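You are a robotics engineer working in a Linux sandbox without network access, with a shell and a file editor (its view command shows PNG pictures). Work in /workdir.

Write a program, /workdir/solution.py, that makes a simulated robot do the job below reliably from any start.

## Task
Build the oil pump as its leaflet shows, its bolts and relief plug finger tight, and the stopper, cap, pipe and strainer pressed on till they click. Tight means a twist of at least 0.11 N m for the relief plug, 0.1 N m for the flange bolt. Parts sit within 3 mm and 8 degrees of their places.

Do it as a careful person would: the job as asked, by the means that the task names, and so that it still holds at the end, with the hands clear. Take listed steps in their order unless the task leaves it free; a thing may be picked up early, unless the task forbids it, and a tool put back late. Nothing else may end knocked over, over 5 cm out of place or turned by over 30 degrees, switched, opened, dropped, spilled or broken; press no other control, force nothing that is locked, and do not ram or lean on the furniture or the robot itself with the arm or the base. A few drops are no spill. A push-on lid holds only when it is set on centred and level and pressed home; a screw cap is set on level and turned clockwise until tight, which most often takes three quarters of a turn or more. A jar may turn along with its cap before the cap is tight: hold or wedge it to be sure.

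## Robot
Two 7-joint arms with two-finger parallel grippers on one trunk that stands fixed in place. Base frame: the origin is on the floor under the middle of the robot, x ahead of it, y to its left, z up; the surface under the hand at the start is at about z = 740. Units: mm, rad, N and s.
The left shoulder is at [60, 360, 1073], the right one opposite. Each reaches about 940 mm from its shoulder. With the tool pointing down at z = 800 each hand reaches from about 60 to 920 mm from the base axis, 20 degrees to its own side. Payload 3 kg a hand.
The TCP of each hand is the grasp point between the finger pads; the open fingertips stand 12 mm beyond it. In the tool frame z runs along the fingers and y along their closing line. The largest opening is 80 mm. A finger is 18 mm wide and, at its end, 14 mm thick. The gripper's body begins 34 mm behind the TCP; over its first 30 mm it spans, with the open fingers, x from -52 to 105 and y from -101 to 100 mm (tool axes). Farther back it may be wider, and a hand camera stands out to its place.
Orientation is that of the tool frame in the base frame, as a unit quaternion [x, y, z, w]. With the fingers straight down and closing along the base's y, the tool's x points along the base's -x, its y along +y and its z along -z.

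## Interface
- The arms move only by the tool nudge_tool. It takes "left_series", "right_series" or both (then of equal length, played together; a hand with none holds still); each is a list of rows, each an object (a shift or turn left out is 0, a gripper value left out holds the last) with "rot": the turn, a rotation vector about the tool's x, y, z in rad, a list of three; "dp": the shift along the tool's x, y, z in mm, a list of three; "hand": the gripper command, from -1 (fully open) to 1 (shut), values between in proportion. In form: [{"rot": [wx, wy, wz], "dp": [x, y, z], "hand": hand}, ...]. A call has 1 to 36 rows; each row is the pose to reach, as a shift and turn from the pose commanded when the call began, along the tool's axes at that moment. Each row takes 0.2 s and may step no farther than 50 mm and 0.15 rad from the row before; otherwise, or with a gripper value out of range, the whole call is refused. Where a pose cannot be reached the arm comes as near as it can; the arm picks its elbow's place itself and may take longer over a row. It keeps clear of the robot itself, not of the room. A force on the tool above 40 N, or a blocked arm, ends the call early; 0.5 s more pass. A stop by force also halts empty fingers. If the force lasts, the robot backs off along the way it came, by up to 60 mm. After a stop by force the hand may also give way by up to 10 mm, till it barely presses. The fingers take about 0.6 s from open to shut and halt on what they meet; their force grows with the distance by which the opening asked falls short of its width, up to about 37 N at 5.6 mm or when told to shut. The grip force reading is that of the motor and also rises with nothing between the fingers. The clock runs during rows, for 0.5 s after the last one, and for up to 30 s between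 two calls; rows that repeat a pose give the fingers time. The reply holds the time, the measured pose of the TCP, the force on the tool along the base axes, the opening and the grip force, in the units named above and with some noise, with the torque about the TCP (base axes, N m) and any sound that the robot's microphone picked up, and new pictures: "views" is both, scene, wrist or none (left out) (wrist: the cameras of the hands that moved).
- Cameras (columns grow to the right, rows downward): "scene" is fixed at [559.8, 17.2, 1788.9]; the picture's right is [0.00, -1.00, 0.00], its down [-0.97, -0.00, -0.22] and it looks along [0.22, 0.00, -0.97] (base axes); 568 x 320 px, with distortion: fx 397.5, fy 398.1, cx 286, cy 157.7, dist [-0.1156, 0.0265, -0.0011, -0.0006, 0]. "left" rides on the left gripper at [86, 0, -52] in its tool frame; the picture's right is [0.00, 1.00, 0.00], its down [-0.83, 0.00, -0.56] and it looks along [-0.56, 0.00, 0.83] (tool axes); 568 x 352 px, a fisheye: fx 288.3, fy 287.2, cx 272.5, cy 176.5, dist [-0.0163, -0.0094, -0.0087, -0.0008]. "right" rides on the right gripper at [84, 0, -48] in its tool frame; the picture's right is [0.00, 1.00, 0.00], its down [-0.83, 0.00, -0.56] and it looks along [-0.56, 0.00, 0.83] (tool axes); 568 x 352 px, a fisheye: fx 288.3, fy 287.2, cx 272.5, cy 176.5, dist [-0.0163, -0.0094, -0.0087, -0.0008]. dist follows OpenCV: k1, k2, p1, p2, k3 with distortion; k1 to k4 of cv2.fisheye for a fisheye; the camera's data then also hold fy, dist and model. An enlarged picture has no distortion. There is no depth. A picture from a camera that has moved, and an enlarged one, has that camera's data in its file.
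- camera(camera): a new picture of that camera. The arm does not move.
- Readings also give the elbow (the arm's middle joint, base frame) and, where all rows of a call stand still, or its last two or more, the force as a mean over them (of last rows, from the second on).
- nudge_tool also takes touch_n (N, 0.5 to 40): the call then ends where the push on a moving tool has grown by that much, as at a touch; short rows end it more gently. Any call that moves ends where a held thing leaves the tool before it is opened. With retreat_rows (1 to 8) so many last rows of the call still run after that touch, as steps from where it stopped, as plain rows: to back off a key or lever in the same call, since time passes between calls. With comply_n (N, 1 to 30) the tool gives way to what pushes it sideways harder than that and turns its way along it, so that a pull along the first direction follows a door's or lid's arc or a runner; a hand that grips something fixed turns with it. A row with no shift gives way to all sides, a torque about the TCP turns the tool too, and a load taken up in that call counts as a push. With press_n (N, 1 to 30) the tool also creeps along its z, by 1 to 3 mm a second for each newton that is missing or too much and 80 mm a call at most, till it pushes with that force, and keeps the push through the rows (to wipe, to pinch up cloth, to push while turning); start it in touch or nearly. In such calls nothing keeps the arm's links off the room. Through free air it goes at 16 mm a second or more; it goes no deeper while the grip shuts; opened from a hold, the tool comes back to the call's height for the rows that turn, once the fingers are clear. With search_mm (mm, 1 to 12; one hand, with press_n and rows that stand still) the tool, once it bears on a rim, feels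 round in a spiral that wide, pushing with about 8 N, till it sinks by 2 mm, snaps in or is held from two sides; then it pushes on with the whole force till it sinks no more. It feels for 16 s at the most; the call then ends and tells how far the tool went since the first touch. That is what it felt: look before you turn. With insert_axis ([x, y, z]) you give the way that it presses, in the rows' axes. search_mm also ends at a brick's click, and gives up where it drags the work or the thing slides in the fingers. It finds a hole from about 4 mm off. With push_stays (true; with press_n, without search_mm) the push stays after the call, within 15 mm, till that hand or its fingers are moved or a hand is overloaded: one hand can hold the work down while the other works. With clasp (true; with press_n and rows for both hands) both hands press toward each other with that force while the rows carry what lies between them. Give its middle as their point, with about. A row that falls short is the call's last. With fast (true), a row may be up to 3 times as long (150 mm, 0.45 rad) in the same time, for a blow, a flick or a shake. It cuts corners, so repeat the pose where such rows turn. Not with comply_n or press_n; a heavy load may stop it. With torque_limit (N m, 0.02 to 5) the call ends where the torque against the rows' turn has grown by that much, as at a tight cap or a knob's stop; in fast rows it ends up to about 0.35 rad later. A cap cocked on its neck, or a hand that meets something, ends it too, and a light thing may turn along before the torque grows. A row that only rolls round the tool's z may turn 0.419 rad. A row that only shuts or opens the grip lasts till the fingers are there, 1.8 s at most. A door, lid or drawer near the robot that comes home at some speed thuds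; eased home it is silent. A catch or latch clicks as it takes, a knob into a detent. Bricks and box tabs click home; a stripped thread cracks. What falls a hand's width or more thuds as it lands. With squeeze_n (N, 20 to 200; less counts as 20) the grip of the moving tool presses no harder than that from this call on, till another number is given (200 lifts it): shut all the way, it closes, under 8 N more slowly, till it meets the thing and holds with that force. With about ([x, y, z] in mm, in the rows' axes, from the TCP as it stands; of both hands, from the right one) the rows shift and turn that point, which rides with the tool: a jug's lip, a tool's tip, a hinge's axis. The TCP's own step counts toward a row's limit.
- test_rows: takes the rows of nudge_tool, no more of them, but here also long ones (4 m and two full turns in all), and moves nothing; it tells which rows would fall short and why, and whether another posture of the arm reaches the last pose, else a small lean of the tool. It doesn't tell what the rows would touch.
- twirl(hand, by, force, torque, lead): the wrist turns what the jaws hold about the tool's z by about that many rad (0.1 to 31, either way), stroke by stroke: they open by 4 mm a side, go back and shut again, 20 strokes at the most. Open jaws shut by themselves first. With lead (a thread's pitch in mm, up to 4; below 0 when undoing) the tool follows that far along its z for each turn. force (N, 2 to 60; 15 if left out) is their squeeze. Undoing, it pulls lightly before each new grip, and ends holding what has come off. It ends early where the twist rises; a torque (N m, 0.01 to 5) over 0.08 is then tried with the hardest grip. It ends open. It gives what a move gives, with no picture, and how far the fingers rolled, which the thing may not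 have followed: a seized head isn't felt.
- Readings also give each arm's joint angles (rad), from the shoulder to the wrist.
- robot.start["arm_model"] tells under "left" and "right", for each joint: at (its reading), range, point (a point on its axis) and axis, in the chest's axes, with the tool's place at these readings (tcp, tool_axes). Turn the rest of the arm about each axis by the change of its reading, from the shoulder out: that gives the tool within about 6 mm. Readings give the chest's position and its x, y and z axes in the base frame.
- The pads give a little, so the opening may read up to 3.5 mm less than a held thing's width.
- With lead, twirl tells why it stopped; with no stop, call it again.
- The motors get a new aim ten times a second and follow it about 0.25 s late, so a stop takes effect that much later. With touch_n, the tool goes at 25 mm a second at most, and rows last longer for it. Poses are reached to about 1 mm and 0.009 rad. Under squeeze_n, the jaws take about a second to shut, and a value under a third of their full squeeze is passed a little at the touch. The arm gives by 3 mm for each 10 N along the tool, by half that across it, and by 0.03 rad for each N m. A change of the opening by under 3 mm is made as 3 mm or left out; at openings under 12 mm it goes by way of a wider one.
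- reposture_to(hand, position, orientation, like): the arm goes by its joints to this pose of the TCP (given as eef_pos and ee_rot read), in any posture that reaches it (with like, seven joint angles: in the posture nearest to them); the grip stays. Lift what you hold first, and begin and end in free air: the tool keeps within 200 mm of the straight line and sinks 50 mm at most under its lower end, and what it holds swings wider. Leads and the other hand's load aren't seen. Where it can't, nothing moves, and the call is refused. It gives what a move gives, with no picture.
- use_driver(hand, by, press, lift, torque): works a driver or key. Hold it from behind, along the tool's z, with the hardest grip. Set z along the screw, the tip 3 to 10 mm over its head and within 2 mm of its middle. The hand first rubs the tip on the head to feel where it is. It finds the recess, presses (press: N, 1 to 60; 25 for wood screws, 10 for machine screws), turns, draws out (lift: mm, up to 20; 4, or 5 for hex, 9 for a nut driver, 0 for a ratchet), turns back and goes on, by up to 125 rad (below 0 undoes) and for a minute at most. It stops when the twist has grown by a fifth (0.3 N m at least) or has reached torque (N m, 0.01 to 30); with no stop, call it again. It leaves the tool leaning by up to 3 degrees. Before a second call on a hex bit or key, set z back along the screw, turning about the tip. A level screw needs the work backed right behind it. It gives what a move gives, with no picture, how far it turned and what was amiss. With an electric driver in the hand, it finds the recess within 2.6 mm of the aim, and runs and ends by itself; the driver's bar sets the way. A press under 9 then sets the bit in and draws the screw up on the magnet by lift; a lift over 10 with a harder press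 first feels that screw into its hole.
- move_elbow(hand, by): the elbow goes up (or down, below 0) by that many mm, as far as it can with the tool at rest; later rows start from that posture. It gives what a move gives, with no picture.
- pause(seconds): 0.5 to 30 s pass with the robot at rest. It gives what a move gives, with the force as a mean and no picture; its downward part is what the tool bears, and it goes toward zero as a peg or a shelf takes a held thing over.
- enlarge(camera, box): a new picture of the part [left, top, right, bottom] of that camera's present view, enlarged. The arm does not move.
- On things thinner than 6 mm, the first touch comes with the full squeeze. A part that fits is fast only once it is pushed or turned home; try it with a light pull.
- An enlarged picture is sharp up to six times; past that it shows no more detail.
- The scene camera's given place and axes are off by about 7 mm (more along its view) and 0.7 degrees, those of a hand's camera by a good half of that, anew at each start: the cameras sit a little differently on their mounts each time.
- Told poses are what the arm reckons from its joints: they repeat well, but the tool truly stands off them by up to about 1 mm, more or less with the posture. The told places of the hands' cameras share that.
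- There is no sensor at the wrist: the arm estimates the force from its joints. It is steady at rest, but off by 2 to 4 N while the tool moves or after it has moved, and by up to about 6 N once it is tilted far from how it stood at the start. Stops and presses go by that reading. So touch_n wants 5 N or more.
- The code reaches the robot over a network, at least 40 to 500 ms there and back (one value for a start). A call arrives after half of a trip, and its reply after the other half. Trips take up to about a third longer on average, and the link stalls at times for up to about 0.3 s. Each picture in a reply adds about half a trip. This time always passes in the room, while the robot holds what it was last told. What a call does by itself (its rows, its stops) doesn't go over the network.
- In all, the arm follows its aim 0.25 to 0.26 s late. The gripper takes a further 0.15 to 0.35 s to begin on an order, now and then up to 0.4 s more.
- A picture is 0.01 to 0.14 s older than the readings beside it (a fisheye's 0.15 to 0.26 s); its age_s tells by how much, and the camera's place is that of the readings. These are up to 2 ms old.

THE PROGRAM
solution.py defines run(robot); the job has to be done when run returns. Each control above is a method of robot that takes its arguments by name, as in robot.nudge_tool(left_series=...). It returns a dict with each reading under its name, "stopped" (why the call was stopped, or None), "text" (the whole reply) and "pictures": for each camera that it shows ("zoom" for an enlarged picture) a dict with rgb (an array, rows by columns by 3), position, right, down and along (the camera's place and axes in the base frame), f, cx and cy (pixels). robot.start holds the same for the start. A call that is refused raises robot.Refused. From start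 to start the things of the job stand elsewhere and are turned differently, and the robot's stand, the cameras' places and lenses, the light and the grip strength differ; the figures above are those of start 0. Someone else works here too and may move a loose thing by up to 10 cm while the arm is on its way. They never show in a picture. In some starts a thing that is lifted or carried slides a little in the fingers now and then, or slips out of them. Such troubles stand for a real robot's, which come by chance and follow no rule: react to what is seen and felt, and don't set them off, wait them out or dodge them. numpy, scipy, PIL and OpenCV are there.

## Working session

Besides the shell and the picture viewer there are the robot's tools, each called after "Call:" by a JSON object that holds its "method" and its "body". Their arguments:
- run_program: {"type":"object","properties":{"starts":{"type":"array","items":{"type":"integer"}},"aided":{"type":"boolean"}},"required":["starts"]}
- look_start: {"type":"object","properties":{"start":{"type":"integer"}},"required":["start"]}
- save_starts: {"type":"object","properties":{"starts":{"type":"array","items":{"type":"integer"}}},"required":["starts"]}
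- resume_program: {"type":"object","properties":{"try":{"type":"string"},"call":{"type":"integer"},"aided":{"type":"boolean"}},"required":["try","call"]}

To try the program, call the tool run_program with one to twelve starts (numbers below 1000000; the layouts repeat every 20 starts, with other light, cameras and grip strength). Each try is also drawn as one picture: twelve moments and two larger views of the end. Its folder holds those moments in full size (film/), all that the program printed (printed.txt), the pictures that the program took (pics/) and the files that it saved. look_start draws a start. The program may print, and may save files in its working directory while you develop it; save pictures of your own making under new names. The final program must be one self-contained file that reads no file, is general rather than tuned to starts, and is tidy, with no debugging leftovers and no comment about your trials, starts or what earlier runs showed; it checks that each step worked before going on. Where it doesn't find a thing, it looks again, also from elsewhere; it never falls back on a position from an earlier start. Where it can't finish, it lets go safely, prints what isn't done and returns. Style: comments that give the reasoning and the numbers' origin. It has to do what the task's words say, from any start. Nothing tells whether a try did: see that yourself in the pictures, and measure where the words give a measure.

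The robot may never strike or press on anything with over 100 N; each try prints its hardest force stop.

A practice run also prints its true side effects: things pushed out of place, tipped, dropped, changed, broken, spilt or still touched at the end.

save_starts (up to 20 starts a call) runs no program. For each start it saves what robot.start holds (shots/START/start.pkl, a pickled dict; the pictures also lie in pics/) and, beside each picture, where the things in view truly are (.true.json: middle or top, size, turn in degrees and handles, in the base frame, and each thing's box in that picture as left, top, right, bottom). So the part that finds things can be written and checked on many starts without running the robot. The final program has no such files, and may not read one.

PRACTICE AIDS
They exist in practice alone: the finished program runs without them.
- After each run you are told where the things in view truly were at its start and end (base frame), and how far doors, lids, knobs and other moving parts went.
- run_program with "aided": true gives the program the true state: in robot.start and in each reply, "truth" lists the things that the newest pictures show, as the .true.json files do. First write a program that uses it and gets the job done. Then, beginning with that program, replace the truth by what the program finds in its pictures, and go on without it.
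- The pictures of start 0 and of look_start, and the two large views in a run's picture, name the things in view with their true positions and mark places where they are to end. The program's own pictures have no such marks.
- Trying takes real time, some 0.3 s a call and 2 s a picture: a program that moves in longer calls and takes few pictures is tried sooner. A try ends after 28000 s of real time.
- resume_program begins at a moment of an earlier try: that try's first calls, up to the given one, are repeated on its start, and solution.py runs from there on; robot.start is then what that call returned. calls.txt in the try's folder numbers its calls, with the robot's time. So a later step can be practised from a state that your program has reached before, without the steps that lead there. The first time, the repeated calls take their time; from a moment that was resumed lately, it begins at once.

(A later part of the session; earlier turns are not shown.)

```bash
cd /workdir; cat dev/src/d_arm.py dev/src/e_calib.py dev/dbg.py dev/build.sh
```

```text
# ------------------------------------------------------------------ arms

def attitude(yaw, tilt):
    """Tool axes: fingers down, the camera looking towards yaw, then the fingertips swung
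    that way by tilt.  The pads stay vertical, so upright parts can be held at any tilt."""
    return about_z(yaw) @ Rotation.from_euler("y", -tilt, degrees=True).as_matrix() @ np.diag([-1.0, 1, -1])


FINGERTIP = 12          # beyond the TCP
FINGER_HALF_WIDTH = 9


def hand_boxes(gap):
    """The hand as boxes (low corner, high corner) in tool axes, for y >= 0."""
    g = gap / 2
    return np.array([
        [(-9, g, -8), (9, g + 14, 12)],                 # finger
        [(-10.5, g + 4, -20), (10.5, g + 21, -8)],      # its crank
        [(-10.5, g + 10, -34), (10.5, g + 26, -20)],
        [(-18, 0, -100), (18, 101, -34)],               # body
        [(-52, 0, -100), (-18, 18, -44)],               # box on its back
        [(62, 0, -90), (118, 17, -28)],                 # camera, at the lowest that it is mounted
    ], float)


def clearance(at, yaw, tilt, gap, points):
    """The least distance between the hand and some points."""
    p = Pose(at, attitude(yaw, tilt)).local(points)
    p[:, 1] = abs(p[:, 1])
    boxes = hand_boxes(gap)
    outside = np.maximum(boxes[:, 0] - p[:, None], p[:, None] - boxes[:, 1])
    return np.min(np.linalg.norm(np.maximum(outside, 0), axis=2) + np.minimum(outside.max(2), 0), initial=99)


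class Arm:
    def __init__(self, robot, side):
        self.robot, self.side, self.yaw = robot, side, 0.0
        self.outward = 1 if side == "left" else -1
        self.read(robot.start)
        self.wide = robot.start["pictures"][side]
        told = View(self.wide, np.zeros(6)).told
        self.mount = Pose(self.tool.local(told.at), self.tool.axes.T @ told.axes)
        self.fix, self.settled = np.zeros(6), True
        self.pump = None        # the pump's pose as this arm's camera and joints measure it
        model = robot.start["arm_model"][side]
        shoulder, elbow, wrist, last = np.array(model["point"])[[1, 3, 5, 6]]
        self.shoulder = shoulder + robot.start["chest position"]
        self.stretch = np.linalg.norm(elbow - shoulder) + np.linalg.norm(wrist - elbow)
        self.wrist_aside = np.linalg.norm(np.cross(wrist - last, model["axis"][6]))
        self.wrist_back = abs((wrist - model["tcp"]) @ model["axis"][6])

    def read(self, reply):
        get = lambda name: reply[f"{self.side}_{name}"]
        self.tool = Pose(np.array(get("eef_pos"), float), Rotation.from_quat(get("ee_rot")).as_matrix())
        self.gap, self.force, self.torque = get("finger_gap"), np.array(get("wrist_force")), np.array(get("torque"))
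        axes = self.tool.axes
        self.yaw += wrap(np.degrees(np.arctan2(-axes[0, 1], axes[1, 1])) - self.yaw)
        self.tilt = np.degrees(np.arctan2(axes[:, 2] @ about_z(self.yaw)[:, 0], -axes[2, 2]))
        self.reply = reply
        return reply

    @property
    def at(self):
        return self.tool.at.copy()

    def bearing(self, point):
        return np.degrees(np.arctan2(*(point - self.shoulder)[1::-1]))

    def spare_reach(self, at, yaw, tilt):
        """How far the arm is from being stretched; negative where the wrist can't turn so far."""
        if not -105 < self.outward * (self.bearing(at) - yaw) < 190:      # the last joint's range, less 15 degrees
            return -1.0
        along = attitude(yaw, tilt)[:, 2]
        v = at - self.wrist_back * along - self.shoulder
        return self.stretch - np.hypot(np.linalg.norm(np.cross(v, along)) - self.wrist_aside, v @ along)

    def row(self, at, axes, **more):
        turn = Rotation.from_matrix(self.tool.axes.T @ axes).as_rotvec()
        return dict(dp=self.tool.local(at).tolist(), rot=turn.tolist(), **more)

    def send(self, rows, **options):
        self.settled = False
        return self.read(self.robot.nudge_tool(**{f"{self.side}_series": rows}, **options))

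    def move(self, at=None, yaw=None, tilt=None, gap=None, step=40, wait=0, **options):
        """A straight move at step mm a row.  Gives why it was stopped, or None."""
        now = lambda: np.r_[self.tool.at, self.yaw, self.tilt]
        goal = np.r_[self.at if at is None else at, self.yaw if yaw is None else yaw,
                     self.tilt if tilt is None else tilt]
        grip = {} if gap is None else dict(hand=float(np.clip(1 - gap / 40, -1, 1)))
        while True:
            start = now()
            way = goal - start
            askew = Rotation.from_matrix(attitude(*start[3:]).T @ self.tool.axes)
            n = int(max(np.linalg.norm(way[:3]) / step, (np.hypot(*way[3:]) + np.degrees(askew.magnitude())) / 8.3)) + 1
            # Long turns take several calls: a rotation vector is ambiguous near half a turn.
            sent = min(n, 36 - wait if abs(way[3]) < 150 else 18)
            shares = [min(k, sent) / n for k in range(1, sent + wait + 1)]
            reply = self.send([self.row(start[:3] + s * way[:3], attitude(*(start + s * way)[3:])
                                        @ (askew ** (1 - s)).as_matrix(), **grip) for s in shares], **options)
            if reply["stopped"] or sent == n or "out of reach" in reply["text"]:
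                return reply["stopped"]

    def go(self, at=None, yaw=None, tilt=None, **options):
        """A move through free air that has to arrive."""
        goal = self.at if at is None else np.array(at, float)
        for _ in range(2):
            stopped = self.move(goal, yaw, tilt, **options)
            if not stopped and np.linalg.norm(self.at - goal) < 6:
                return
        raise Trouble(f"the {self.side} hand didn't get to {np.round(goal)}: {stopped or 'out of reach'}")

    def trim(self, at, yaw, tilt, tolerance=0.45):
        """Small corrections until the tool stands within the tolerance.  Friction in the joints
        leaves it some 0.3 mm off its aim at random, so only part of each error is taken up."""
        for attempt in range(4):
            miss = at - self.at
            turn = Rotation.from_matrix(self.tool.axes.T @ attitude(yaw, tilt)).as_rotvec()
            if np.hypot(*miss[:2]) < tolerance and abs(miss[2]) < 1 and np.linalg.norm(turn) < 0.01:
                return
            gain = 0.9 if np.linalg.norm(miss) > 1.5 else 0.6
            self.send([dict(dp=(gain * miss @ self.tool.axes).tolist(), rot=(0.6 * turn).tolist())])
            tolerance += 0.08

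    def grip(self, gap, **options):
        row = dict(hand=float(np.clip(1 - gap / 40, -1, 1)))
        self.send([row, row], **options)

    def settle(self):
        """The arm follows its aim 0.25 s late and a picture is up to 0.26 s older than its
        camera's told place, so the half second at the end of a move isn't enough."""
        if not self.settled:
            self.read(self.robot.pause(seconds=0.5))
        self.settled = True

    def look(self):
        self.settle()
        return View(self.robot.camera(camera=self.side)["pictures"][self.side], self.fix)

    def zoom(self, point, half):
        """An enlarged picture of what lies within half (mm) of point."""
        self.settle()
        camera = Pose(self.tool.of(self.mount.of(self.fix[:3])),
                      self.tool.axes @ self.mount.axes @ Rotation.from_rotvec(self.fix[3:]).as_matrix())
        local = camera.local(point)
        size = np.array(self.wide["rgb"].shape[1::-1])
        reach = np.clip(self.wide["f"] * half / np.linalg.norm(local), 30, 170)
        middle = np.clip(lens(self.wide, local), reach, size - reach)
        box = [int(v) for v in (*(middle - reach), *(middle + reach))]
        return View(self.robot.enlarge(camera=self.side, box=box)["pictures"]["zoom"], self.fix)


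# ------------------------------------------------------------------ calibration

def find_body(arm):
    """Searches the table for the body's top.  The camera may sit 15 mm off along its view,
    which makes the top seem that much higher or lower."""
    tops = TABLE_Z + 62 + np.arange(-24, 25, 8)
    for x, y in ((650, 100), (650, 250), (600, 0), (480, 200)):
        arm.go(vec(x, y * arm.outward, 1020), 0, 0)
        view = arm.look()
        places = scan(view, BODY, vec(x + 60, y * arm.outward - 50 * arm.outward), 220, tops,
                      np.arange(-90, 90, 4.0), 3)
        share, pose = max(((s, p) for p, s in (fit([view], BODY, p, (0, 1, 2, 5), reaches=(3, 2, 1.5))
                                              for _, p in places)), key=lambda f: f[0])
        if share > 0.75:
            return pose
    raise Trouble("the pump body isn't in sight")


def calibrate(arm, rough):
    """Finds the camera's true mounting and the pump's pose together, from pictures of the
    body's top with the hand turned (for the offset across the tool) and tilted (along it)."""
    bearing = arm.bearing(rough.at)
    near = rough.at - about_z(bearing)[:, 0] * max(20, np.hypot(*(rough.at - arm.shoulder)[:2]) - 780)
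    sightings, pose = [], rough
    for turn, tilt, ahead in ((0, 0, 0), (-75, 0, 0), (0, 25, 60), (0, -15, -30), (75, 0, 0), (150, 0, 0)):
        yaw = bearing - arm.outward * turn
        arm.go(near + about_z(bearing)[:, 0] * ahead + UP * (90 + tilt), yaw, tilt, wait=1)
        view = arm.zoom(pose.at, 82)
        (_, pose), = scan(view, BODY, rough.at, 30, rough.at[2] + np.arange(-39, 40, 3), rough.yaw + vec(-2, 0, 2))
        seen, share = fit([view], BODY, pose, range(6), reaches=(2.5, 1.5, 1, 0.7))
        if share > 0.55:
            edges = visible(view, BODY, seen, -np.inf)
            px, across, found = view.seek_edges(edges, 3)
            sightings.append((view, seen.local(edges[found, :3]), px[found], across[found]))
        pose = rough
    if len(sightings) < 5:
        raise Trouble(f"the {arm.side} camera doesn't show the pump body clearly")

    def misses(x):
        pump = Pose(x[6:9], about_z(x[9]))
        return np.concatenate([((v.correct(x[:6]).pixels(pump.of(p)) - px) * across).sum(1)
                               for v, p, px, across in sightings])
    x = np.r_[arm.fix, rough.at, rough.yaw]
    for loss in ("soft_l1", "cauchy"):
        result = least_squares(misses, x, loss=loss, x_scale=[1, 1, 1, 0.01, 0.01, 0.01, 1, 1, 1, 1])
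        x = result.x
    if np.median(abs(result.fun)) > 1:
        raise Trouble(f"the {arm.side} camera's pictures of the pump body disagree")
    arm.fix, arm.pump = x[:6], Pose(x[6:9], about_z(x[9]))
    # The top is the same both ways round: the relief tower tells the ends apart.
    view = arm.look()
    ends = [Pose(arm.pump.at, about_z(x[9] + turn)) for turn in (0, 180)]
    arm.pump = max(ends, key=lambda end: support([view], TOWER_SHAPE, Pose(end.of((*TOWER, TOWER_TOP)))))
    DEBUG("calib", arm.side, arm.fix[:3], np.degrees(arm.fix[3:]), arm.pump.at, arm.pump.yaw, len(sightings), np.median(abs(result.fun)))



# ---- development only
import pickle, time, os
np.set_printoptions(precision=2, suppress=True, linewidth=200)
_out = open("out.txt", "w") if os.path.exists("solution.py") and os.getcwd() != "/workdir" else None
_calls = [0]; _t0 = time.time()
def DEBUG(*a):
    print(f"[{_calls[0]} {time.time()-_t0:.0f}s]", *[round(float(x), 2) if isinstance(x, (float, np.floating)) else x[:18] + "~" + x[x.find(":") + 1:][:28] if isinstance(x, str) and x.startswith("stopped") else x for x in a], file=_out, flush=True)
class Spy:
    def __init__(self, robot):
        self.r = robot; self.start = robot.start; self.Refused = robot.Refused; self.log = open("texts.txt", "w")
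        self.last = None
    def truth(self):
        t = self.last
        return (t.get("things", []) if isinstance(t, dict) else t) or []
    def __getattr__(self, name):
        def call(**k):
            r = getattr(self.r, name)(**k); _calls[0] += 1; self.last = r.get("truth", self.last)
            self.log.write(f"=== {_calls[0]} {name} { {a: (len(b) if a.endswith('series') else b) for a, b in k.items()} }\n{r['text']}\n"); self.log.flush()
            return r
        return call
def save_state(name, *things):
    arms = [t for t in things if isinstance(t, Arm)]
    r = arms[0].robot
    for a in arms: a.robot = None
    pickle.dump((_calls[0], [dict(t.__dict__, mount=(t.mount.at, t.mount.axes), tool=None, pump=t.pump and (t.pump.at, t.pump.axes)) for t in arms]), open(f"state_{name}.pkl", "wb"))
    for a in arms: a.robot = r
    DEBUG("state", name)
def load_state(robot, path):
    _calls[0], ds = pickle.load(open(path, "rb")); arms = []
    for d in ds:
        a = Arm.__new__(Arm); a.__dict__.update(d); a.settled = False; a.robot = robot; a.mount = Pose(*d["mount"]); a.pump = d["pump"] and Pose(*d["pump"]); a.read(robot.start); arms.append(a)
    return arms
#!/bin/bash
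# usage: build.sh [extra dev files]
cd /workdir; cat dev/src/*.py dev/dbg.py "$@" > solution.py; cat dev/src/*.py dev/dbg.py > dev/sol.py; python3 -c "import ast;ast.parse(open('solution.py').read())"
```

```bash
cd /workdir; cat dev/x_lib.py dev/x_run.py
```

```text
@dataclass
class Part:
    name: str
    shape: object
    side: str
    floor: float
    height: float
    width: float
    bite: float
    seat: tuple
    mouth: float
    home: tuple

PARTS = [
    Part("short", SHORT_GEAR, "left", TRAY, 42, 12, 17, (0, -18, 20), 0, (835, 318)),
    Part("long", LONG_GEAR, "left", TRAY, 82, 12, 22, (0, 18, 60), 0, (835, 240)),
    Part("dowel1", DOWEL, "left", TRAY, 15, 8, 8, (0, -51, 11.5), 0, (775, 344)),
    Part("dowel2", DOWEL, "left", TRAY, 15, 8, 8, (0, 51, 11.5), 0, (720, 344)),
    Part("plunger", PLUNGER, "left", TRAY, 16, 14, 8, (0, -96, 30), 20.5, (775, 240)),
    Part("spring", SPRING, "left", TRAY, 17, 12, 8, (0, -96, 30), 20.5, (775, 292)),
    Part("plug", PLUG, "left", TRAY, 14, 19, 9.5, (0, -96, 34.5), 20.5, (775, 395)),
    Part("gasket", GASKET, "right", MAT, 10, 38, 5, (0, 0, 2), 60, (695, -168)),
    Part("cover", COVER, "right", MAT, 26, 60, 11, (0, 0, 28), 60, (835, -168)),
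    Part("bolt1", BOLT, "left", TRAY, 25, 13, 7.5, (-30, 48, 25), 14, (720, 240)),
    Part("bolt2", BOLT, "left", TRAY, 25, 13, 7.5, (30, -48, 25), 14, (720, 292)),
    Part("bolt3", BOLT, "left", TRAY, 25, 13, 7.5, (30, 48, 25), 14, (668, 240)),
    Part("bolt4", BOLT, "left", TRAY, 25, 13, 7.5, (-30, -48, 25), 14, (668, 292)),
    Part("stopper", STOPPER, "left", TRAY, 12, 18, 9, (38, 0, 29), 17, (720, 395)),
    Part("collar", COLLAR, "right", MAT, 10, 22, 8, (0, 18, 38), 60, (850, -272)),
    Part("sprocket", SPROCKET, "right", MAT, 11, 43, 9, (0, 18, 49), 60, (780, -295)),
    Part("cap", CAP, "right", MAT, 14, 20, 11, (0, 18, 63), 60, (850, -326)),
    Part("pipe", PIPE, "left", TRAY, 61, 15.4, 20, (-38, 0, 76), 17, (835, 395)),
    Part("strainer", STRAINER, "right", MAT, 23, 45, 11, (-38, 0, 90), 76, (690, -295)),
]
P = {p.name: p for p in PARTS}

def skin(shape, pose):
    if isinstance(shape, Plate):
        pts = np.vstack([shape.fixed[:, :3], np.column_stack([shape.patch[:, :2], np.full(len(shape.patch), shape.face_z)])])
    else:
        r, z = shape.profile.T
        pts = np.vstack([shape.fixed[:, :3]] + [ring(np.interp(-d, -z, r), d)[::2, :3] for d in np.arange(0, z[-1], -6)])
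    return pose.of(pts)

def drop(tilt):
    return FINGERTIP * np.cos(np.radians(tilt)) + FINGER_HALF_WIDTH * abs(np.sin(np.radians(tilt)))

def cost(arm, at, yaw, tilt, gap, points):
    spare = arm.spare_reach(at, yaw, tilt)
    if spare < 12:
        return np.inf
    room = clearance(at, yaw, tilt, gap, points)
    return (np.inf if room < 1 else 0) + 0.5 * abs(tilt) - 3 * min(room, 10) - 0.4 * min(spare, 35) + 0.04 * abs(yaw - arm.bearing(at))

def near(points, at):
    return points[(np.hypot(*(points - at)[:, :2].T) < 130) & (points[:, 2] > at[2] - 25)]

def plan(arm, part, pose, seat, points, yaws=None):
    best = (np.inf,)
    period = part.shape.period
    for tilt in (0, 5, 10, 14, 18, 22):
        up = UP * (drop(tilt) - part.bite)
        picks = np.arange(-180, 181, 10.) if yaws is None else yaws
        a = np.array([cost(arm, pose.at + up, y, tilt, part.width + 10, near(points, pose.at)) for y in picks])
        turns = np.arange(-180, 181, 10.) if period in (None, 60) else seat.yaw - pose.yaw + np.arange(-360, 361, period)
        for i in np.argsort(a)[:6]:
            for t in turns:
                c = a[i] + 0.03 * abs(t) + cost(arm, seat.at + up, picks[i] + t, tilt, part.width + 6, near(points, seat.at))
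                if c < best[0]: best = (c, picks[i], picks[i] + t, tilt)
    return best

def truth(arm, word):
    return [(t["centre"], t["foot_top_z"], t["tilt"], t["yaw"]) for t in arm.reply.get("truth", []) if word in t["name"]] if isinstance(arm.reply.get("truth"), list) else arm.reply.get("truth")

def world(arm, done, skip):
    pts = [skin(TOWER_SHAPE, Pose(arm.pump.of((*TOWER, TOWER_TOP)))), skin(BODY, arm.pump)]
    for p in PARTS:
        if p.name == skip or (p.name in ("plunger", "spring") and p.name in done): continue
        pts.append(skin(p.shape, Pose(arm.pump.of(p.seat), arm.pump.axes) if p.name in done else Pose(vec(*p.home, arm.pump.at[2] + p.floor + p.height))))
    return np.vstack(pts)

def travel(arm, at, yaw, tilt, level, **k):
    if arm.at[2] < level - 1: arm.go(vec(*arm.at[:2], level))
    arm.go(vec(*at[:2], max(level, at[2])), yaw, tilt, **k)
    if at[2] < level - 1: arm.go(at, step=25)

def locate(views, part, rough, floor, free):
    return max((fit(views, part.shape, rough.moved(vec(*(dx * unit(rough.at - views[0].camera.at)[:2]), 0, 0, 0, 0)), free + ((5,) if part.shape.period else ()), floor) for dx in (-3, 0, 3)), key=lambda f: f[1])

def word(part):
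    return dict(short="short", long="long").get(part.name, part.name.rstrip("1234"))

def true_near(arm, part, pose):
    c = pose.of((0, 0, -part.shape.length / 2))
    t = [t for t in arm.robot.truth() if word(part) in t["name"]]
    if not t: return None
    t = min(t, key=lambda t: np.linalg.norm(t["centre"] - c))
    return ("true-", (t["centre"] - c).round(1).tolist(), t["tilt"], t["yaw"])

def pick(arm, part, done, yaws=None, offset=(0, 0, 0), fixed=None):
    rough = Pose(vec(*part.home, arm.pump.at[2] + part.floor + part.height))
    seat = Pose(arm.pump.of(part.seat), arm.pump.axes)
    floor = arm.pump.at[2] + part.floor
    pts = world(arm, done, part.name)
    if yaws is None and part.shape.period == 60: yaws = np.arange(-180, 181, 60.)
    c, y0, y1, tilt = fixed or plan(arm, part, Pose(rough.at + offset), Pose(seat.at + offset, seat.axes), pts, yaws)
    DEBUG(part.name, "plan", c, y0, y1, tilt)
    up = UP * (drop(tilt) - part.bite) + offset
    if arm.at[2] < 880: arm.go(vec(*arm.at[:2], 885))
    arm.go(vec(*(rough.at + up)[:2], 890), y0, tilt, gap=max(part.width + 10, 45) if part.shape.radius < 60 else 80)
    v1 = arm.zoom(rough.at - UP * 5, part.shape.radius + 18)
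    p1, s1 = locate([v1], part, rough, floor, (0, 1))
    if s1 < 0.45:
        t = true_near(arm, part, rough); DEBUG("  MOVED?", s1, t)
        arm.look(); t = true_near(arm, part, rough); DEBUG("  MOVED?", s1, t)
        rough = Pose(rough.at + (*t[1][:2], 0), about_z(t[3] + 90))
        arm.go(vec(*(rough.at + up)[:2], 890), y0, tilt)
        v1 = arm.zoom(rough.at - UP * 5, part.shape.radius + 18)
        p1, s1 = locate([v1], part, rough, floor, (0, 1))
    if part.shape.period: y0 += p1.yaw; y1 += p1.yaw * (part.shape.period == 60)
    up = UP * (drop(tilt) - part.bite) + p1.axes @ offset
    arm.go(p1.at + up + UP * (part.bite + 6), y0, tilt, gap=part.width + 10, step=25)
    v2 = arm.zoom(p1.at - UP * 5, part.shape.radius + 18)
    p2, s2 = locate([v2], part, p1, floor, (0, 1))
    p3, s3 = fit([v1, v2], part.shape, p1, (0, 1, 2) + ((5,) if part.shape.period else ()), floor)
    DEBUG("  seen", p1.at - rough.at, s1, p2.at - rough.at, s2, p3.at - rough.at, p3.yaw, s3, true_near(arm, part, p1))
    pose = p3 if abs(p3.at[2] - p1.at[2]) < 1.6 and part.name != 'spring' else p1
    st = arm.move(pose.at + up, y0, tilt, step=5, touch_n=8)
    arm.trim(pose.at + up, y0, tilt, 0.8)
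    arm.grip(0, squeeze_n=20 if part.name in ("gasket", "spring") else 200)
    held = Pose(arm.tool.local(pose.at), arm.tool.axes.T @ pose.axes)
    held.at[1] = (attitude(y0, tilt).T @ (pose.axes @ -np.array(offset)))[1]
    DEBUG("  grip", st, arm.at - pose.at - up, arm.gap, arm.reply[arm.side + "_grip_force"], arm.force)
    st = arm.move(arm.at + UP * 25, step=10)
    DEBUG("  lifted", st, arm.gap, arm.force, tail(arm))
    check(arm, part)
    in_hand(arm, part, held)
    return held, y1, tilt

def in_hand(arm, part, held):
    pose = Pose(arm.tool.of(held.at), arm.tool.axes @ held.axes)
    view = arm.zoom(pose.at - UP * min(part.shape.length, 50) / 2, max(part.shape.radius, min(part.shape.length, 50) / 2) + 12)
    p, s = fit([view], part.shape, pose, (0, 1) + ((5,) if part.shape.period else ()))
    DEBUG("  in hand", (p.at - pose.at) @ about_z(arm.yaw), wrap(p.yaw - pose.yaw), s, arm.gap, true_near(arm, part, pose))

class Dropped(Exception): pass

def check(arm, part):
    if arm.gap < part.width - 4 or "left the tool" in arm.reply["text"]:
        DEBUG("  DROPPED", part.name, arm.at, arm.gap, tail(arm))
        arm.grip(80); at = arm.at
        arm.go(vec(at[0] + 20, at[1], 920), arm.bearing(at), 5)
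        arm.look()
        DEBUG("  DROPPED truth", [(t["centre"], t["tilt"], t["yaw"]) for t in arm.robot.truth() if word(part) in t["name"]])
        raise Dropped

def above(arm, part, held, yaw, tilt, pts):
    seat = arm.pump.of(part.seat)
    tcp = seat - attitude(yaw, tilt) @ held.at
    hover = tcp + UP * (arm.pump.at[2] + part.mouth + part.shape.length + 4 - seat[2])
    start, y0 = arm.at, arm.yaw
    for level in np.arange(max(hover[2], start[2]), 1000, 6):
        ok = True
        for s in np.linspace(0, 1, 25):
            at = vec(*(start + s * (hover - start))[:2], level); y = y0 + s * (yaw - y0)
            top = at + attitude(y, tilt) @ held.at
            under = pts[np.hypot(*(pts - top)[:, :2].T) < part.shape.radius + 8]
            if clearance(at, y, tilt, part.width, near(pts, at)) < 7 or (under[:, 2] > top[2] - part.shape.length - 8).any(): ok = False; break
        if ok: break
    DEBUG("  level", level, start[2], hover[2])
    for goal, y in ((vec(*start[:2], level), y0), (vec(*hover[:2], level), yaw), (hover, yaw)):
        if np.linalg.norm(goal - arm.at) > 3:
            st = arm.move(goal, y, tilt, step=25)
            if st: DEBUG("  carry", st)
            check(arm, part)
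    arm.trim(hover, yaw, tilt)
    check(arm, part)
    in_hand(arm, part, held)
    return tcp

def push(arm, part, pts):
    seat = arm.pump.of(part.seat)
    p = height(arm, part)
    top = vec(*seat[:2], p.at[2])
    c, yaw, tilt = min((cost(arm, seat + UP * 12, y, t, 0, near(pts, seat)) + 1.0 * t + 0.03 * abs(y - arm.yaw), y, t) for y in np.arange(-180, 180, 10.) for t in (0, 3, 6, 9, 12, 15))
    along = attitude(yaw, tilt)[:, 2]
    arm.go(top - along * 12 + UP * 14, yaw, tilt, gap=0, wait=2)
    st = arm.move(top - along * 12 - UP * 3, step=4, touch_n=6)
    tip = lambda: arm.pump.local(arm.at + along * 12) - part.seat
    DEBUG("  push", yaw, tilt, st, tip(), arm.force, arm.gap)
    for f in (15, 30):
        press(arm, f, 4); DEBUG("  push", f, tip(), arm.force, tail(arm))
        if "click" in tail(arm): break
    else:
        if part.shape is not DOWEL:
            st = arm.move(arm.at - UP * 20, step=2); DEBUG("  push hard", st, tip(), arm.force, tail(arm))
    arm.move(vec(*arm.at[:2], top[2] + 35), step=10, gap=40)
    height(arm, part)

def top_z(arm, held):
    return arm.tool.of(held.at)[2] - arm.pump.at[2]

def lower(arm, part, held, tcp, yaw, tilt, extra=1.0, touch=6):
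    st = arm.move(tcp - UP * extra, yaw, tilt, step=3, touch_n=touch)
    DEBUG("  lowered", st, "top", top_z(arm, held), "off", (arm.at - tcp)[:2], arm.force, arm.gap, tail(arm) if not st else "")

def leave(arm, part):
    arm.grip(part.width + 7)
    st = arm.move(arm.at + UP * 30, step=10, wait=1)
    DEBUG("  left", st, arm.force)
    height(arm, part)

def stroke(arm, tcp, y0, y1, tilt, limit=0.2):
    t0 = arm.torque[2]
    st = arm.move(vec(*tcp[:2], arm.at[2]), y1, tilt, torque_limit=limit)
    DEBUG("   stroke", st, "yaw", arm.yaw, "z", arm.at[2] - tcp[2], "F", arm.force, "T", arm.torque, t0, arm.gap)
    return st


def tail(arm):
    return arm.reply["text"].split("chest axes")[1].partition("\n")[2].strip()[:400]

def press(arm, force, rows=8, **k):
    arm.send([{}] * rows, press_n=force, insert_axis=(-arm.tool.axes[2]).tolist(), **k)

def height(arm, part, half=30):
    pose = Pose(arm.pump.of(part.seat), arm.pump.axes)
    v = arm.zoom(pose.at, max(half, part.shape.radius + 12))
    yaws = np.arange(0, part.shape.period, 10.) if part.shape.period == 60 else [0]
    p, s = max((fit([v], part.shape, Pose(pose.at + UP * dz, about_z(y)), (2, 5) if part.shape.period else (2,), arm.pump.at[2] + min(part.mouth, part.seat[2] - 8)) for dz in (-2, 0, 2, 4, 6, 8) for y in yaws), key=lambda f: f[1])
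    t = [(t["centre"], t["foot_top_z"], t["tilt"], t["yaw"]) for t in arm.robot.truth() if word(part) in t["name"] and np.hypot(*(t["centre"] - pose.at)[:2]) < 15]
    DEBUG("  height", part.name, arm.pump.local(p.at)[2], "yaw", wrap(p.yaw, 60), s, t)
    return p

def twirl(arm, **k):
    arm.read(arm.robot.twirl(hand=arm.side, **k)); arm.settled = False
    DEBUG("  twirl", k, arm.at, arm.yaw, arm.tilt, arm.gap, arm.force, arm.torque, arm.reply["clock"], tail(arm))

def park(arm):
    if arm.at[2] < 900: arm.go(vec(*arm.at[:2], 905))
    arm.go(vec(620, 300 * arm.outward, 960), 0, 0)

def run_in(arm, part, pitch, lean):
    seat = arm.pump.of(part.seat)
    yaw = arm.bearing(seat)
    along = attitude(yaw, lean)[:, 2]
    travel(arm, seat + UP * 40, yaw, lean, 890, gap=part.width + 12)
    for k in range(3):
        p = height(arm, part)
        top = vec(*seat[:2], p.at[2])
        arm.move(top - UP * part.bite / 2 - along * (12 - part.bite / 2 + 1.0 * (lean > 0)), yaw, lean, step=8, gap=part.width + 12, touch_n=8)
        arm.trim(top - UP * part.bite / 2 - along * (12 - part.bite / 2 + 1.0 * (lean > 0)), yaw, lean)
        DEBUG("  start", arm.at, arm.reply["clock"])
        twirl(arm, by=31, force=15, torque=0.2, lead=pitch)
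        said = tail(arm)
        arm.move(arm.at + UP * 20, step=10)
        arm.go(seat + UP * 40, yaw, lean)
        if "tight" in said or "twist" in said: break
    height(arm, part)

def one(L, R, n, done):
    part = P[n]; arm = L if part.side == "left" else R; other = R if arm is L else L
    if abs(other.at[1]) < 280 or other.at[0] > 650: park(other)
    if n == "gasket": held, yaw, tilt = pick(arm, part, done, offset=vec(-32.35, 0, 0), fixed=(0, 90, 90, 12))
    elif n == "cover": held, yaw, tilt = pick(arm, part, done, fixed=(0, 0, 0, 15))
    else: held, yaw, tilt = pick(arm, part, done)
    if n in ("gasket", "cover"): yaw += arm.pump.yaw
    pts = world(arm, done, n)
    tcp = above(arm, part, held, yaw, tilt, pts)
    lower(arm, part, held, tcp, yaw, tilt, extra=-4.5 if n == "gasket" else 1.0, touch=8)
    if n[:-1] == "dowel" or n in ("stopper", "cap", "pipe", "strainer"):
        press(arm, 12, 4); DEBUG("  press", 12, top_z(arm, held), (arm.at - tcp)[:2], arm.force, tail(arm))
        arm.grip(part.width + 8); arm.move(arm.at + UP * (part.bite + 12), step=10)
        push(arm, part, pts)
        return
    if n in ("cover", "collar", "sprocket", "short", "long", "plunger", "spring") and top_z(arm, held) > part.seat[2] + 1:
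        lower(arm, part, held, tcp, yaw, tilt, touch=14)
    if n == "plug" or n[:-1] == "bolt":
        stroke(arm, tcp, yaw, yaw - 45, tilt, 0.5)
    leave(arm, part)

def run(robot):
    robot = Spy(robot)
    L, R = Arm(robot, "left"), Arm(robot, "right")
    R.go(vec(600, -330, 1000), 0, 0)
    calibrate(L, Pose(vec(780, 50, 802)))
    park(L)
    calibrate(R, L.pump)
    park(R)
    save_state("calib", L, R)
    done = []
    for part in PARTS:
        try:
            one(L, R, part.name, done)
        except Dropped:
            pass
        except Exception as e:
            import traceback; DEBUG("FAILED", part.name, traceback.format_exc()[-600:])
            for a in (L, R):
                a.grip(60); park(a)
        done.append(part.name)
        save_state(part.name, L, R)
    park(L); park(R)
```

```bash
cd /workdir; cat dev/t8.py; echo -----; cat dev/t9.py; echo -----; cat dev/x_data.py; cat dev/tx.py; nproc; free -g; ls runs
```

```text
import sys,glob,pickle,time; sys.path.insert(0,'/workdir/dev')
from sol import *
K={'L0':[('long',LONG_GEAR,TRAY,82,[(835,240)]),('short',SHORT_GEAR,TRAY,42,[(835,318)]),('dowel',DOWEL,TRAY,15,[(775,344),(720,344)]),('plunger',PLUNGER,TRAY,16,[(775,240)]),
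('spring',SPRING,TRAY,17,[(775,292)]),('plug',PLUG,TRAY,14,[(775,395)]),('bolt',BOLT,TRAY,25,[(720,240),(720,292),(668,240),(668,292)]),('stopper',STOPPER,TRAY,12,[(720,395)]),('pipe',PIPE,TRAY,61,[(835,395)])],
'R0':[('gasket',GASKET,RAILS,2,[(695,-168)]),('cover',COVER,MAT,26,[(835,-168)]),('collar',COLLAR,MAT,10,[(850,-272)]),('sprocket',SPROCKET,MAT,11,[(780,-295)]),('cap',CAP,MAT,14,[(850,-326)]),('strainer',STRAINER,MAT,23,[(690,-295)])]}
res={}
for r in range(37,43):
    D=pickle.load(open(f'runs/019_start{r}/data.pkl','rb'))
    for tag in K:
        d=D[tag]; vs=[View(p,d['fix']) for p in d['pics']]; pump=d['pump']
        cs=[vec(pump[0]+dx,d['y']+dy) for dx in (-115,-20,75) for dy in (-100,0,100)]
        for n,s,floor,h,homes in K[tag]:
            t=time.time()
            yaws=np.arange(0,s.period,min(s.period/4,np.degrees(2.5/s.radius))) if s.period else [0]
            jobs=[(vs[0],cs[4],150)] if s.radius>30 else [(v,c,52) for v,c in zip(vs[1:],cs)]
            pl=sorted([(sc,p,v) for v,c,half in jobs for sc,p in scan(v,s,[Pose(vec(*c,pump[2]+floor+h),about_z(y)) for y in yaws],half,h,len(homes)+1)],key=lambda f:-f[0])[:len(homes)+5]
            T=[];F=[]
            for k,(sc,p,v) in enumerate(pl):
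                su,q=fit([v],s,p,(0,1,5) if s.period else (0,1),h)
                dd=[np.hypot(*(q.at[:2]-hh)) for hh in homes]
                (T if min(dd)<4 else F).append((k,sc,su,tint(v,s,q,h),q.at[:2].round().tolist(),int(np.argmin(dd)),q.yaw))
            f=lambda o:'#%d %.2f/%.2f/%.2f'%o[:4]
            best=[max([o for o in T if o[5]==i],key=lambda o:o[2]) for i in set(o[5] for o in T)]
            w=min(best,key=lambda o:o[2]*o[3]) if best else None; b=max(F,key=lambda o:o[2]*o[3])
            res.setdefault(n,[]).append('%s%s%s | %s %s'%('' if len(best)==len(homes) else 'MISS ',f(w) if w else '',' y%.0f'%w[6] if n=='cover' else '',f(b),b[4]))
for n in res: print(n); print('   '+'\n   '.join(res[n]))
-----
import sys,glob,pickle,time; sys.path.insert(0,'/workdir/dev')
from sol import *
S=dict(long=LONG_GEAR,short=SHORT_GEAR,dowel=DOWEL,plunger=PLUNGER,spring=SPRING,plug=PLUG,bolt=BOLT,stopper=STOPPER,pipe=PIPE,collar=COLLAR,cap=CAP,sprocket=SPROCKET,strainer=STRAINER)
print({n:np.round(s.leans()).tolist() for n,s in S.items()})
def resting(s,c,floor,lean,head):
    axes=about_z(head)@about_y(lean)
    p=Pose(vec(0,0,0),axes); mid=p.of((0,0,-s.length/2))
    return Pose(vec(*(c-mid[:2]),floor-p.of(s.skin)[:,2].min()),axes)
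for r in range(37,43):
    D=pickle.load(open(f'runs/019_start{r}/data.pkl','rb'))
    d=D['L1']; vs=[View(p,d['fix']) for p in d['pics']]; pump=d['pump']
    cs=[vec(pump[0]+dx,d['y']+dy) for dx in (-115,-20,75) for dy in (-100,0,100)]
    lost=[t for t in d['truth'] if t['tilt']>5]
    for t in lost:
        n=[k for k in S if (k in t['name'] and not(k=='plug' and 'plunger' in t['name']))][0]; s=S[n]; t0=time.time()
        others=[np.array(o['centre']) for o in d['truth'] if o is not t]
        pl=[]
        for v,c in zip(vs[1:],cs):
            poses=[resting(s,c,pump[2]-45,l,h) for l in s.leans() for h in np.arange(0,360,15)]
            pl+=[(sc,p,v) for sc,p in scan(v,s,poses,52,count=2)]
        mid=lambda p:p.of((0,0,-s.length/2))
        pl=sorted([f for f in pl if min(np.hypot(*(mid(f[1])-o)[:2]) for o in others)>18],key=lambda f:-f[0])[:6]
        out=[]
        for sc,p,v in pl:
            su,q=fit([v],s,p,(0,1,3,4,5))
            dd=np.hypot(*(mid(q)-t['centre'])[:2])
            out.append(('*' if dd<10 else ' ')+'%.2f/%.2f/%.2f'%(sc,su,tint(v,s,q))+(' l%.0f>%.0f'%(p.lean,q.lean) if dd<10 else ''))
        print(r,n,t['tilt'],' '.join(out),'%.0fs'%(time.time()-t0))
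-----

def grab(arm, y, tag, store):
    p = arm.pump.at
    arm.go(vec(p[0] - 75, y, p[2] + 150), 0, 0, gap=80)
    views = [arm.look()]; tr = arm.robot.truth()
    for dx in (-115, -20, 75):
        for dy in (-100, 0, 100):
            views.append(arm.zoom(vec(p[0] + dx, y + dy, p[2] - 25), 78))
    store[tag] = dict(side=arm.side, fix=arm.fix, pump=arm.pump.at, y=y, pics=[v.picture for v in views], truth=tr)
    pickle.dump(store, open("data.pkl", "wb"))

def run(robot):
    robot = Spy(robot)
    n = int(os.getcwd().split("start")[-1]) if "start" in os.getcwd() else int(robot.start["left_eef_pos"][0] * 10)
    DEBUG(os.getcwd(), n, [k for k in robot.start])
    L, R = Arm(robot, "left"), Arm(robot, "right")
    R.go(vec(600, -330, 1000), 0, 0)
    calibrate(L, Pose(vec(780, 50, 802)))
    store = {}
    grab(L, 325, "L0", store)
    park(L)
    calibrate(R, L.pump)
    grab(R, -225, "R0", store)
    park(R)
    save_state("calib", L, R)
    # long rolls
    for rows in ([dict(rot=[0, 0, -0.4 * k]) for k in range(1, 4)], [dict(rot=[0, 0, 0.418 * k], dp=[0, 0, 0.1 * k]) for k in range(1, 11)], [dict(rot=[0, 0, 0.418 * k]) for k in range(1, 11)], [dict(rot=[0, 0, -0.418 * k]) for k in range(1, 8)]):
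        try:
            r = L.send(rows); DEBUG("roll", len(rows), r["clock"], r["left_joint angles"], L.at, r["stopped"])
        except robot.Refused as e:
            DEBUG("refused", str(e)[:300])
    L.yaw = wrap(L.yaw); L.go(yaw=0, tilt=0)
    names = [("dowel2", "plunger", "bolt3", "short"), ("spring", "stopper", "dowel2", "pipe"), ("plug", "bolt4", "plunger", "long")][n % 3]
    done = []
    for k, name in enumerate(names):
        try:
            part = P[name]
            pick(L, part, done, fixed=(0, 0, 0, 10))
            L.go(vec(*L.at[:2], 900))
            x, y = [(650, 150), (660, 60), (715, 165), (850, 160)][k]
            yaw = [-100, -130, 60, -150][(k + n) % 4] if k < 3 else -170
            L.go(vec(x, y, 900), yaw, -50)
            L.go(vec(x, y, 752 + 14 + part.shape.length * 0.75), step=15)
            L.grip(part.width + 25); L.robot.pause(seconds=1)
            DEBUG("dropped", name, tail(L))
            L.go(vec(x, y, 900)); L.go(vec(700, 250, 920), 0, 0)
        except Exception as e:
            import traceback; DEBUG("FAILED", name, traceback.format_exc()[-400:])
    grab(L, 150, "L1", store)
    grab(L, 325, "L2", store)
    park(L)
    save_state("lying", L, R)
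# usage: tx.py RUN a b [side] : compact listing of calls a..b
import sys,glob,re
run=glob.glob(f'/workdir/runs/{sys.argv[1]}*')[0]; a,b=int(sys.argv[2]),int(sys.argv[3])
for blk in open(run+'/texts.txt').read().split('=== ')[1:]:
    L=blk.strip().split('\n'); n=int(L[0].split()[0])
    if not a<=n<=b or ' enlarge' in L[0] or ' camera' in L[0] or (' pause' in L[0] and 'heard' not in blk): continue
    side='right' if 'right_series' in L[0] else 'left'
    g=lambda k:next((l.split(': ',1)[1] for l in L if l.startswith(k)),'')
    rest=[l for l in L[1:] if not re.match(r'(left|right)[_ ]|clock|chest|stops so far',l)]
    print(re.sub(r"'insert_axis': \[[^]]*\]|nudge_tool|_series|[{}']",'',L[0]),g('clock'),g(side+'_eef_pos'),g(side+'_ee_rot') if len(sys.argv)>4 else '','F',g(side+'_wrist_force'),'T',g(side+'_torque'),'gap',g(side+'_finger_gap'),' '.join(rest)[:330])
2
               total        used        free      shared  buff/cache   available
Mem:               3           0           3           0           0           3
Swap:              0           0           0
002_start0
003_start0
004_start0
005_start0
006_start15
007_start15
008_start0
009_start0
010_start2
011_start2
012_start2
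013_start2
014_start2
015_start2
016_start21
016_start35
016_start47
017_start22
017_start23
017_start24
017_start25
018_start26
018_start27
018_start28
018_start29
018_start30
018_start31
018_start32
018_start33
018_start34
018_start36
019_start37
019_start38
019_start39
019_start40
019_start41
019_start42
```

View /workdir/start0/pics/000_scene.png

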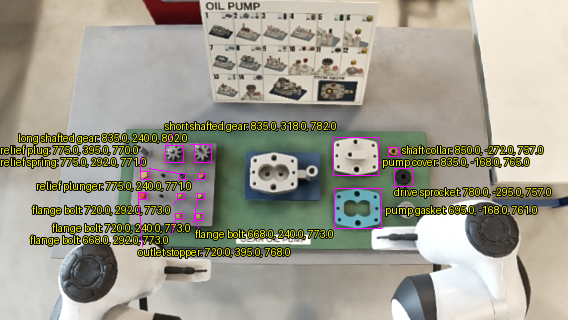

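```bash
cd /workdir; dev/build.sh; time python3 dev/t8.py
```

```text
long
   #0 0.92/0.72/0.96 | #1 0.92/0.57/0.98 [835.0, 316.0]
   #0 0.93/0.68/0.93 | #1 0.85/0.50/0.96 [835.0, 319.0]
   #1 0.92/0.70/0.99 | #0 0.94/0.58/0.99 [835.0, 318.0]
   #0 0.97/0.77/0.86 | #1 0.84/0.54/0.94 [834.0, 318.0]
   #1 0.93/0.74/0.73 | #0 0.93/0.59/0.94 [833.0, 319.0]
   #1 0.92/0.78/0.95 | #0 0.92/0.58/0.97 [834.0, 318.0]
short
   #1 0.91/0.73/0.99 | #0 0.93/0.54/0.97 [835.0, 238.0]
   #1 0.85/0.70/0.95 | #0 0.93/0.51/0.95 [835.0, 241.0]
   #0 0.94/0.74/1.00 | #1 0.93/0.50/0.99 [835.0, 240.0]
   #1 0.85/0.74/0.92 | #0 0.98/0.60/0.89 [834.0, 240.0]
   #0 0.94/0.78/0.94 | #1 0.93/0.61/0.79 [833.0, 242.0]
   #1 0.92/0.79/0.97 | #0 0.92/0.61/0.95 [834.0, 240.0]
dowel
   #1 0.98/0.79/1.00 | #3 0.80/0.36/1.00 [826.0, 238.0]
   #2 0.92/0.65/1.00 | #3 0.83/0.40/1.00 [826.0, 241.0]
   #2 0.99/0.72/1.00 | #5 0.80/0.41/1.00 [828.0, 310.0]
   #2 0.91/0.72/1.00 | #3 0.79/0.45/1.00 [827.0, 310.0]
   #2 0.93/0.71/1.00 | #3 0.80/0.37/1.00 [826.0, 311.0]
   #2 0.97/0.81/1.00 | #3 0.83/0.41/1.00 [827.0, 310.0]
plunger
   #0 1.25/0.84/0.99 | #2 1.10/0.48/1.00 [725.0, 288.0]
   #0 1.23/0.82/0.98 | #2 1.08/0.48/1.00 [725.0, 291.0]
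   #0 1.21/0.87/0.84 | #4 1.00/0.46/1.00 [671.0, 290.0]
   #0 1.21/0.88/0.97 | #3 1.02/0.48/0.95 [670.0, 236.0]
   #0 1.26/0.86/1.00 | #2 1.13/0.49/1.00 [723.0, 291.0]
   #0 1.24/0.87/0.99 | #1 1.11/0.53/1.00 [724.0, 290.0]
spring
   #0 1.16/0.75/0.93 | #1 0.69/0.17/0.00 [891.0, 411.0]
   #0 1.10/0.72/0.83 | #1 0.64/0.20/0.00 [892.0, 414.0]
   #0 1.17/0.69/0.93 | #1 0.72/0.15/0.00 [891.0, 413.0]
   #0 1.10/0.69/0.87 | #1 0.72/0.18/0.00 [889.0, 412.0]
   #0 1.16/0.68/0.93 | #5 0.53/0.38/0.46 [762.0, 294.0]
   #0 1.11/0.71/0.86 | #1 0.73/0.18/0.00 [889.0, 411.0]
plug
   #0 1.24/0.85/1.00 | #5 0.72/0.24/0.96 [725.0, 230.0]
   #0 1.24/0.82/1.00 | #5 0.73/0.23/0.96 [725.0, 233.0]
   #0 1.29/0.80/1.00 | #1 0.87/0.23/0.97 [674.0, 290.0]
   #0 1.21/0.78/1.00 | #3 0.81/0.21/0.89 [723.0, 292.0]
   #0 1.28/0.83/1.00 | #4 0.76/0.21/0.98 [724.0, 233.0]
   #0 1.25/0.83/1.00 | #4 0.78/0.26/0.90 [723.0, 292.0]
bolt
   #2 1.02/0.76/0.92 | #1 1.08/0.32/0.90 [768.0, 242.0]
   #2 1.04/0.72/0.96 | #1 1.06/0.42/0.93 [769.0, 245.0]
   #1 1.08/0.76/0.92 | #2 1.07/0.43/0.86 [769.0, 243.0]
   #1 1.05/0.59/0.92 | #2 1.03/0.39/0.93 [768.0, 243.0]
   #2 1.00/0.76/0.92 | #1 1.03/0.41/0.94 [768.0, 245.0]
   #1 1.03/0.71/0.96 | #2 1.02/0.37/0.94 [768.0, 243.0]
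stopper
   #0 1.28/0.88/1.00 | #1 0.97/0.23/1.00 [717.0, 390.0]
   #0 1.26/0.92/1.00 | #2 0.73/0.45/0.06 [898.0, 414.0]
   #0 1.30/0.90/1.00 | #2 0.70/0.52/0.01 [896.0, 414.0]
   #0 1.26/0.90/1.00 | #2 0.66/0.43/0.03 [896.0, 413.0]
   #0 1.30/0.90/1.00 | #2 0.67/0.21/0.00 [774.0, 397.0]
   #0 1.26/0.92/1.00 | #2 0.71/0.48/0.02 [893.0, 412.0]
pipe
   #0 1.04/0.65/0.97 | #3 0.81/0.26/0.93 [865.0, 226.0]
   #0 1.05/0.62/0.94 | #3 0.71/0.24/0.92 [865.0, 229.0]
   #0 1.05/0.59/0.97 | #4 0.68/0.23/1.00 [865.0, 230.0]
   #0 1.04/0.66/0.95 | #2 0.73/0.22/0.79 [863.0, 230.0]
   #0 1.02/0.62/0.88 | #5 0.72/0.23/0.66 [863.0, 230.0]
   #0 1.08/0.64/0.97 | #2 0.78/0.23/0.92 [863.0, 228.0]
gasket
   #0 1.37/0.91/1.00 | #1 0.60/0.36/0.00 [837.0, -168.0]
   #0 1.37/0.88/1.00 | #1 0.61/0.38/0.00 [835.0, -168.0]
   #0 1.39/0.95/1.00 | #1 0.65/0.37/0.00 [837.0, -169.0]
   #0 1.38/0.82/1.00 | #1 0.61/0.39/0.00 [835.0, -167.0]
   #0 1.38/0.96/1.00 | #1 0.64/0.43/0.00 [835.0, -168.0]
   #0 1.38/0.98/1.00 | #1 0.62/0.43/0.00 [835.0, -169.0]
cover
   #0 1.01/0.71/1.00 y0 | #1 0.54/0.63/0.00 [694.0, -169.0]
   #0 0.98/0.64/1.00 y-1 | #1 0.50/0.59/0.00 [693.0, -169.0]
   #0 0.98/0.77/1.00 y-0 | #1 0.53/0.13/0.88 [720.0, -168.0]
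   #0 1.03/0.67/1.00 y-1 | #1 0.56/0.59/0.00 [694.0, -169.0]
   #0 1.08/0.84/1.00 y-0 | #1 0.61/0.52/0.00 [693.0, -169.0]
   #0 1.01/0.81/1.00 y-0 | #1 0.53/0.57/0.00 [694.0, -170.0]
collar
   #1 1.23/0.76/0.77 | #2 1.09/0.30/1.00 [853.0, -328.0]
   #0 1.21/0.74/0.72 | #2 1.09/0.29/1.00 [852.0, -327.0]
   #0 1.15/0.71/0.55 | #2 1.15/0.33/1.00 [853.0, -327.0]
   #0 1.27/0.73/0.85 | #2 1.10/0.26/0.99 [853.0, -327.0]
   #0 1.13/0.69/0.55 | #2 1.11/0.30/1.00 [853.0, -327.0]
   #0 1.12/0.77/0.50 | #1 1.11/0.30/1.00 [854.0, -328.0]
sprocket
   #0 0.78/0.65/0.99 | #2 0.40/0.28/0.29 [850.0, -273.0]
   #0 0.80/0.64/0.99 | #1 0.42/0.11/0.77 [696.0, -147.0]
   #0 0.79/0.72/0.64 | #5 0.29/0.08/0.44 [697.0, -146.0]
   #0 0.85/0.65/0.99 | #2 0.39/0.17/0.30 [849.0, -272.0]
   #0 0.89/0.66/0.99 | #2 0.41/0.26/0.36 [849.0, -272.0]
   #0 0.86/0.66/0.99 | #1 0.39/0.26/0.28 [850.0, -273.0]
cap
   #0 1.28/0.86/1.00 | #2 1.08/0.40/0.58 [848.0, -273.0]
   #0 1.27/0.83/1.00 | #2 1.05/0.44/0.55 [847.0, -272.0]
   #0 1.33/0.86/1.00 | #2 1.14/0.40/0.74 [848.0, -272.0]
   #0 1.27/0.83/1.00 | #1 1.15/0.42/0.61 [848.0, -272.0]
   #0 1.28/0.85/1.00 | #2 1.07/0.36/0.62 [847.0, -272.0]
   #0 1.27/0.90/1.00 | #2 0.98/0.38/0.39 [848.0, -273.0]
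strainer
   #0 1.19/0.51/1.00 | #1 0.98/0.20/0.98 [691.0, -187.0]
   #0 1.17/0.37/1.00 | #1 1.00/0.24/0.99 [690.0, -187.0]
   #0 1.18/0.51/1.00 | #1 1.01/0.23/0.96 [691.0, -187.0]
   #0 1.22/0.41/1.00 | #1 0.96/0.20/0.89 [690.0, -187.0]
   #0 1.26/0.50/1.00 | #4 0.62/0.19/1.00 [831.0, -176.0]
   #0 1.18/0.54/1.00 | #1 0.95/0.23/0.92 [690.0, -188.0]
real	0m45.740s
user	1m8.212s
sys	0m1.083s
```

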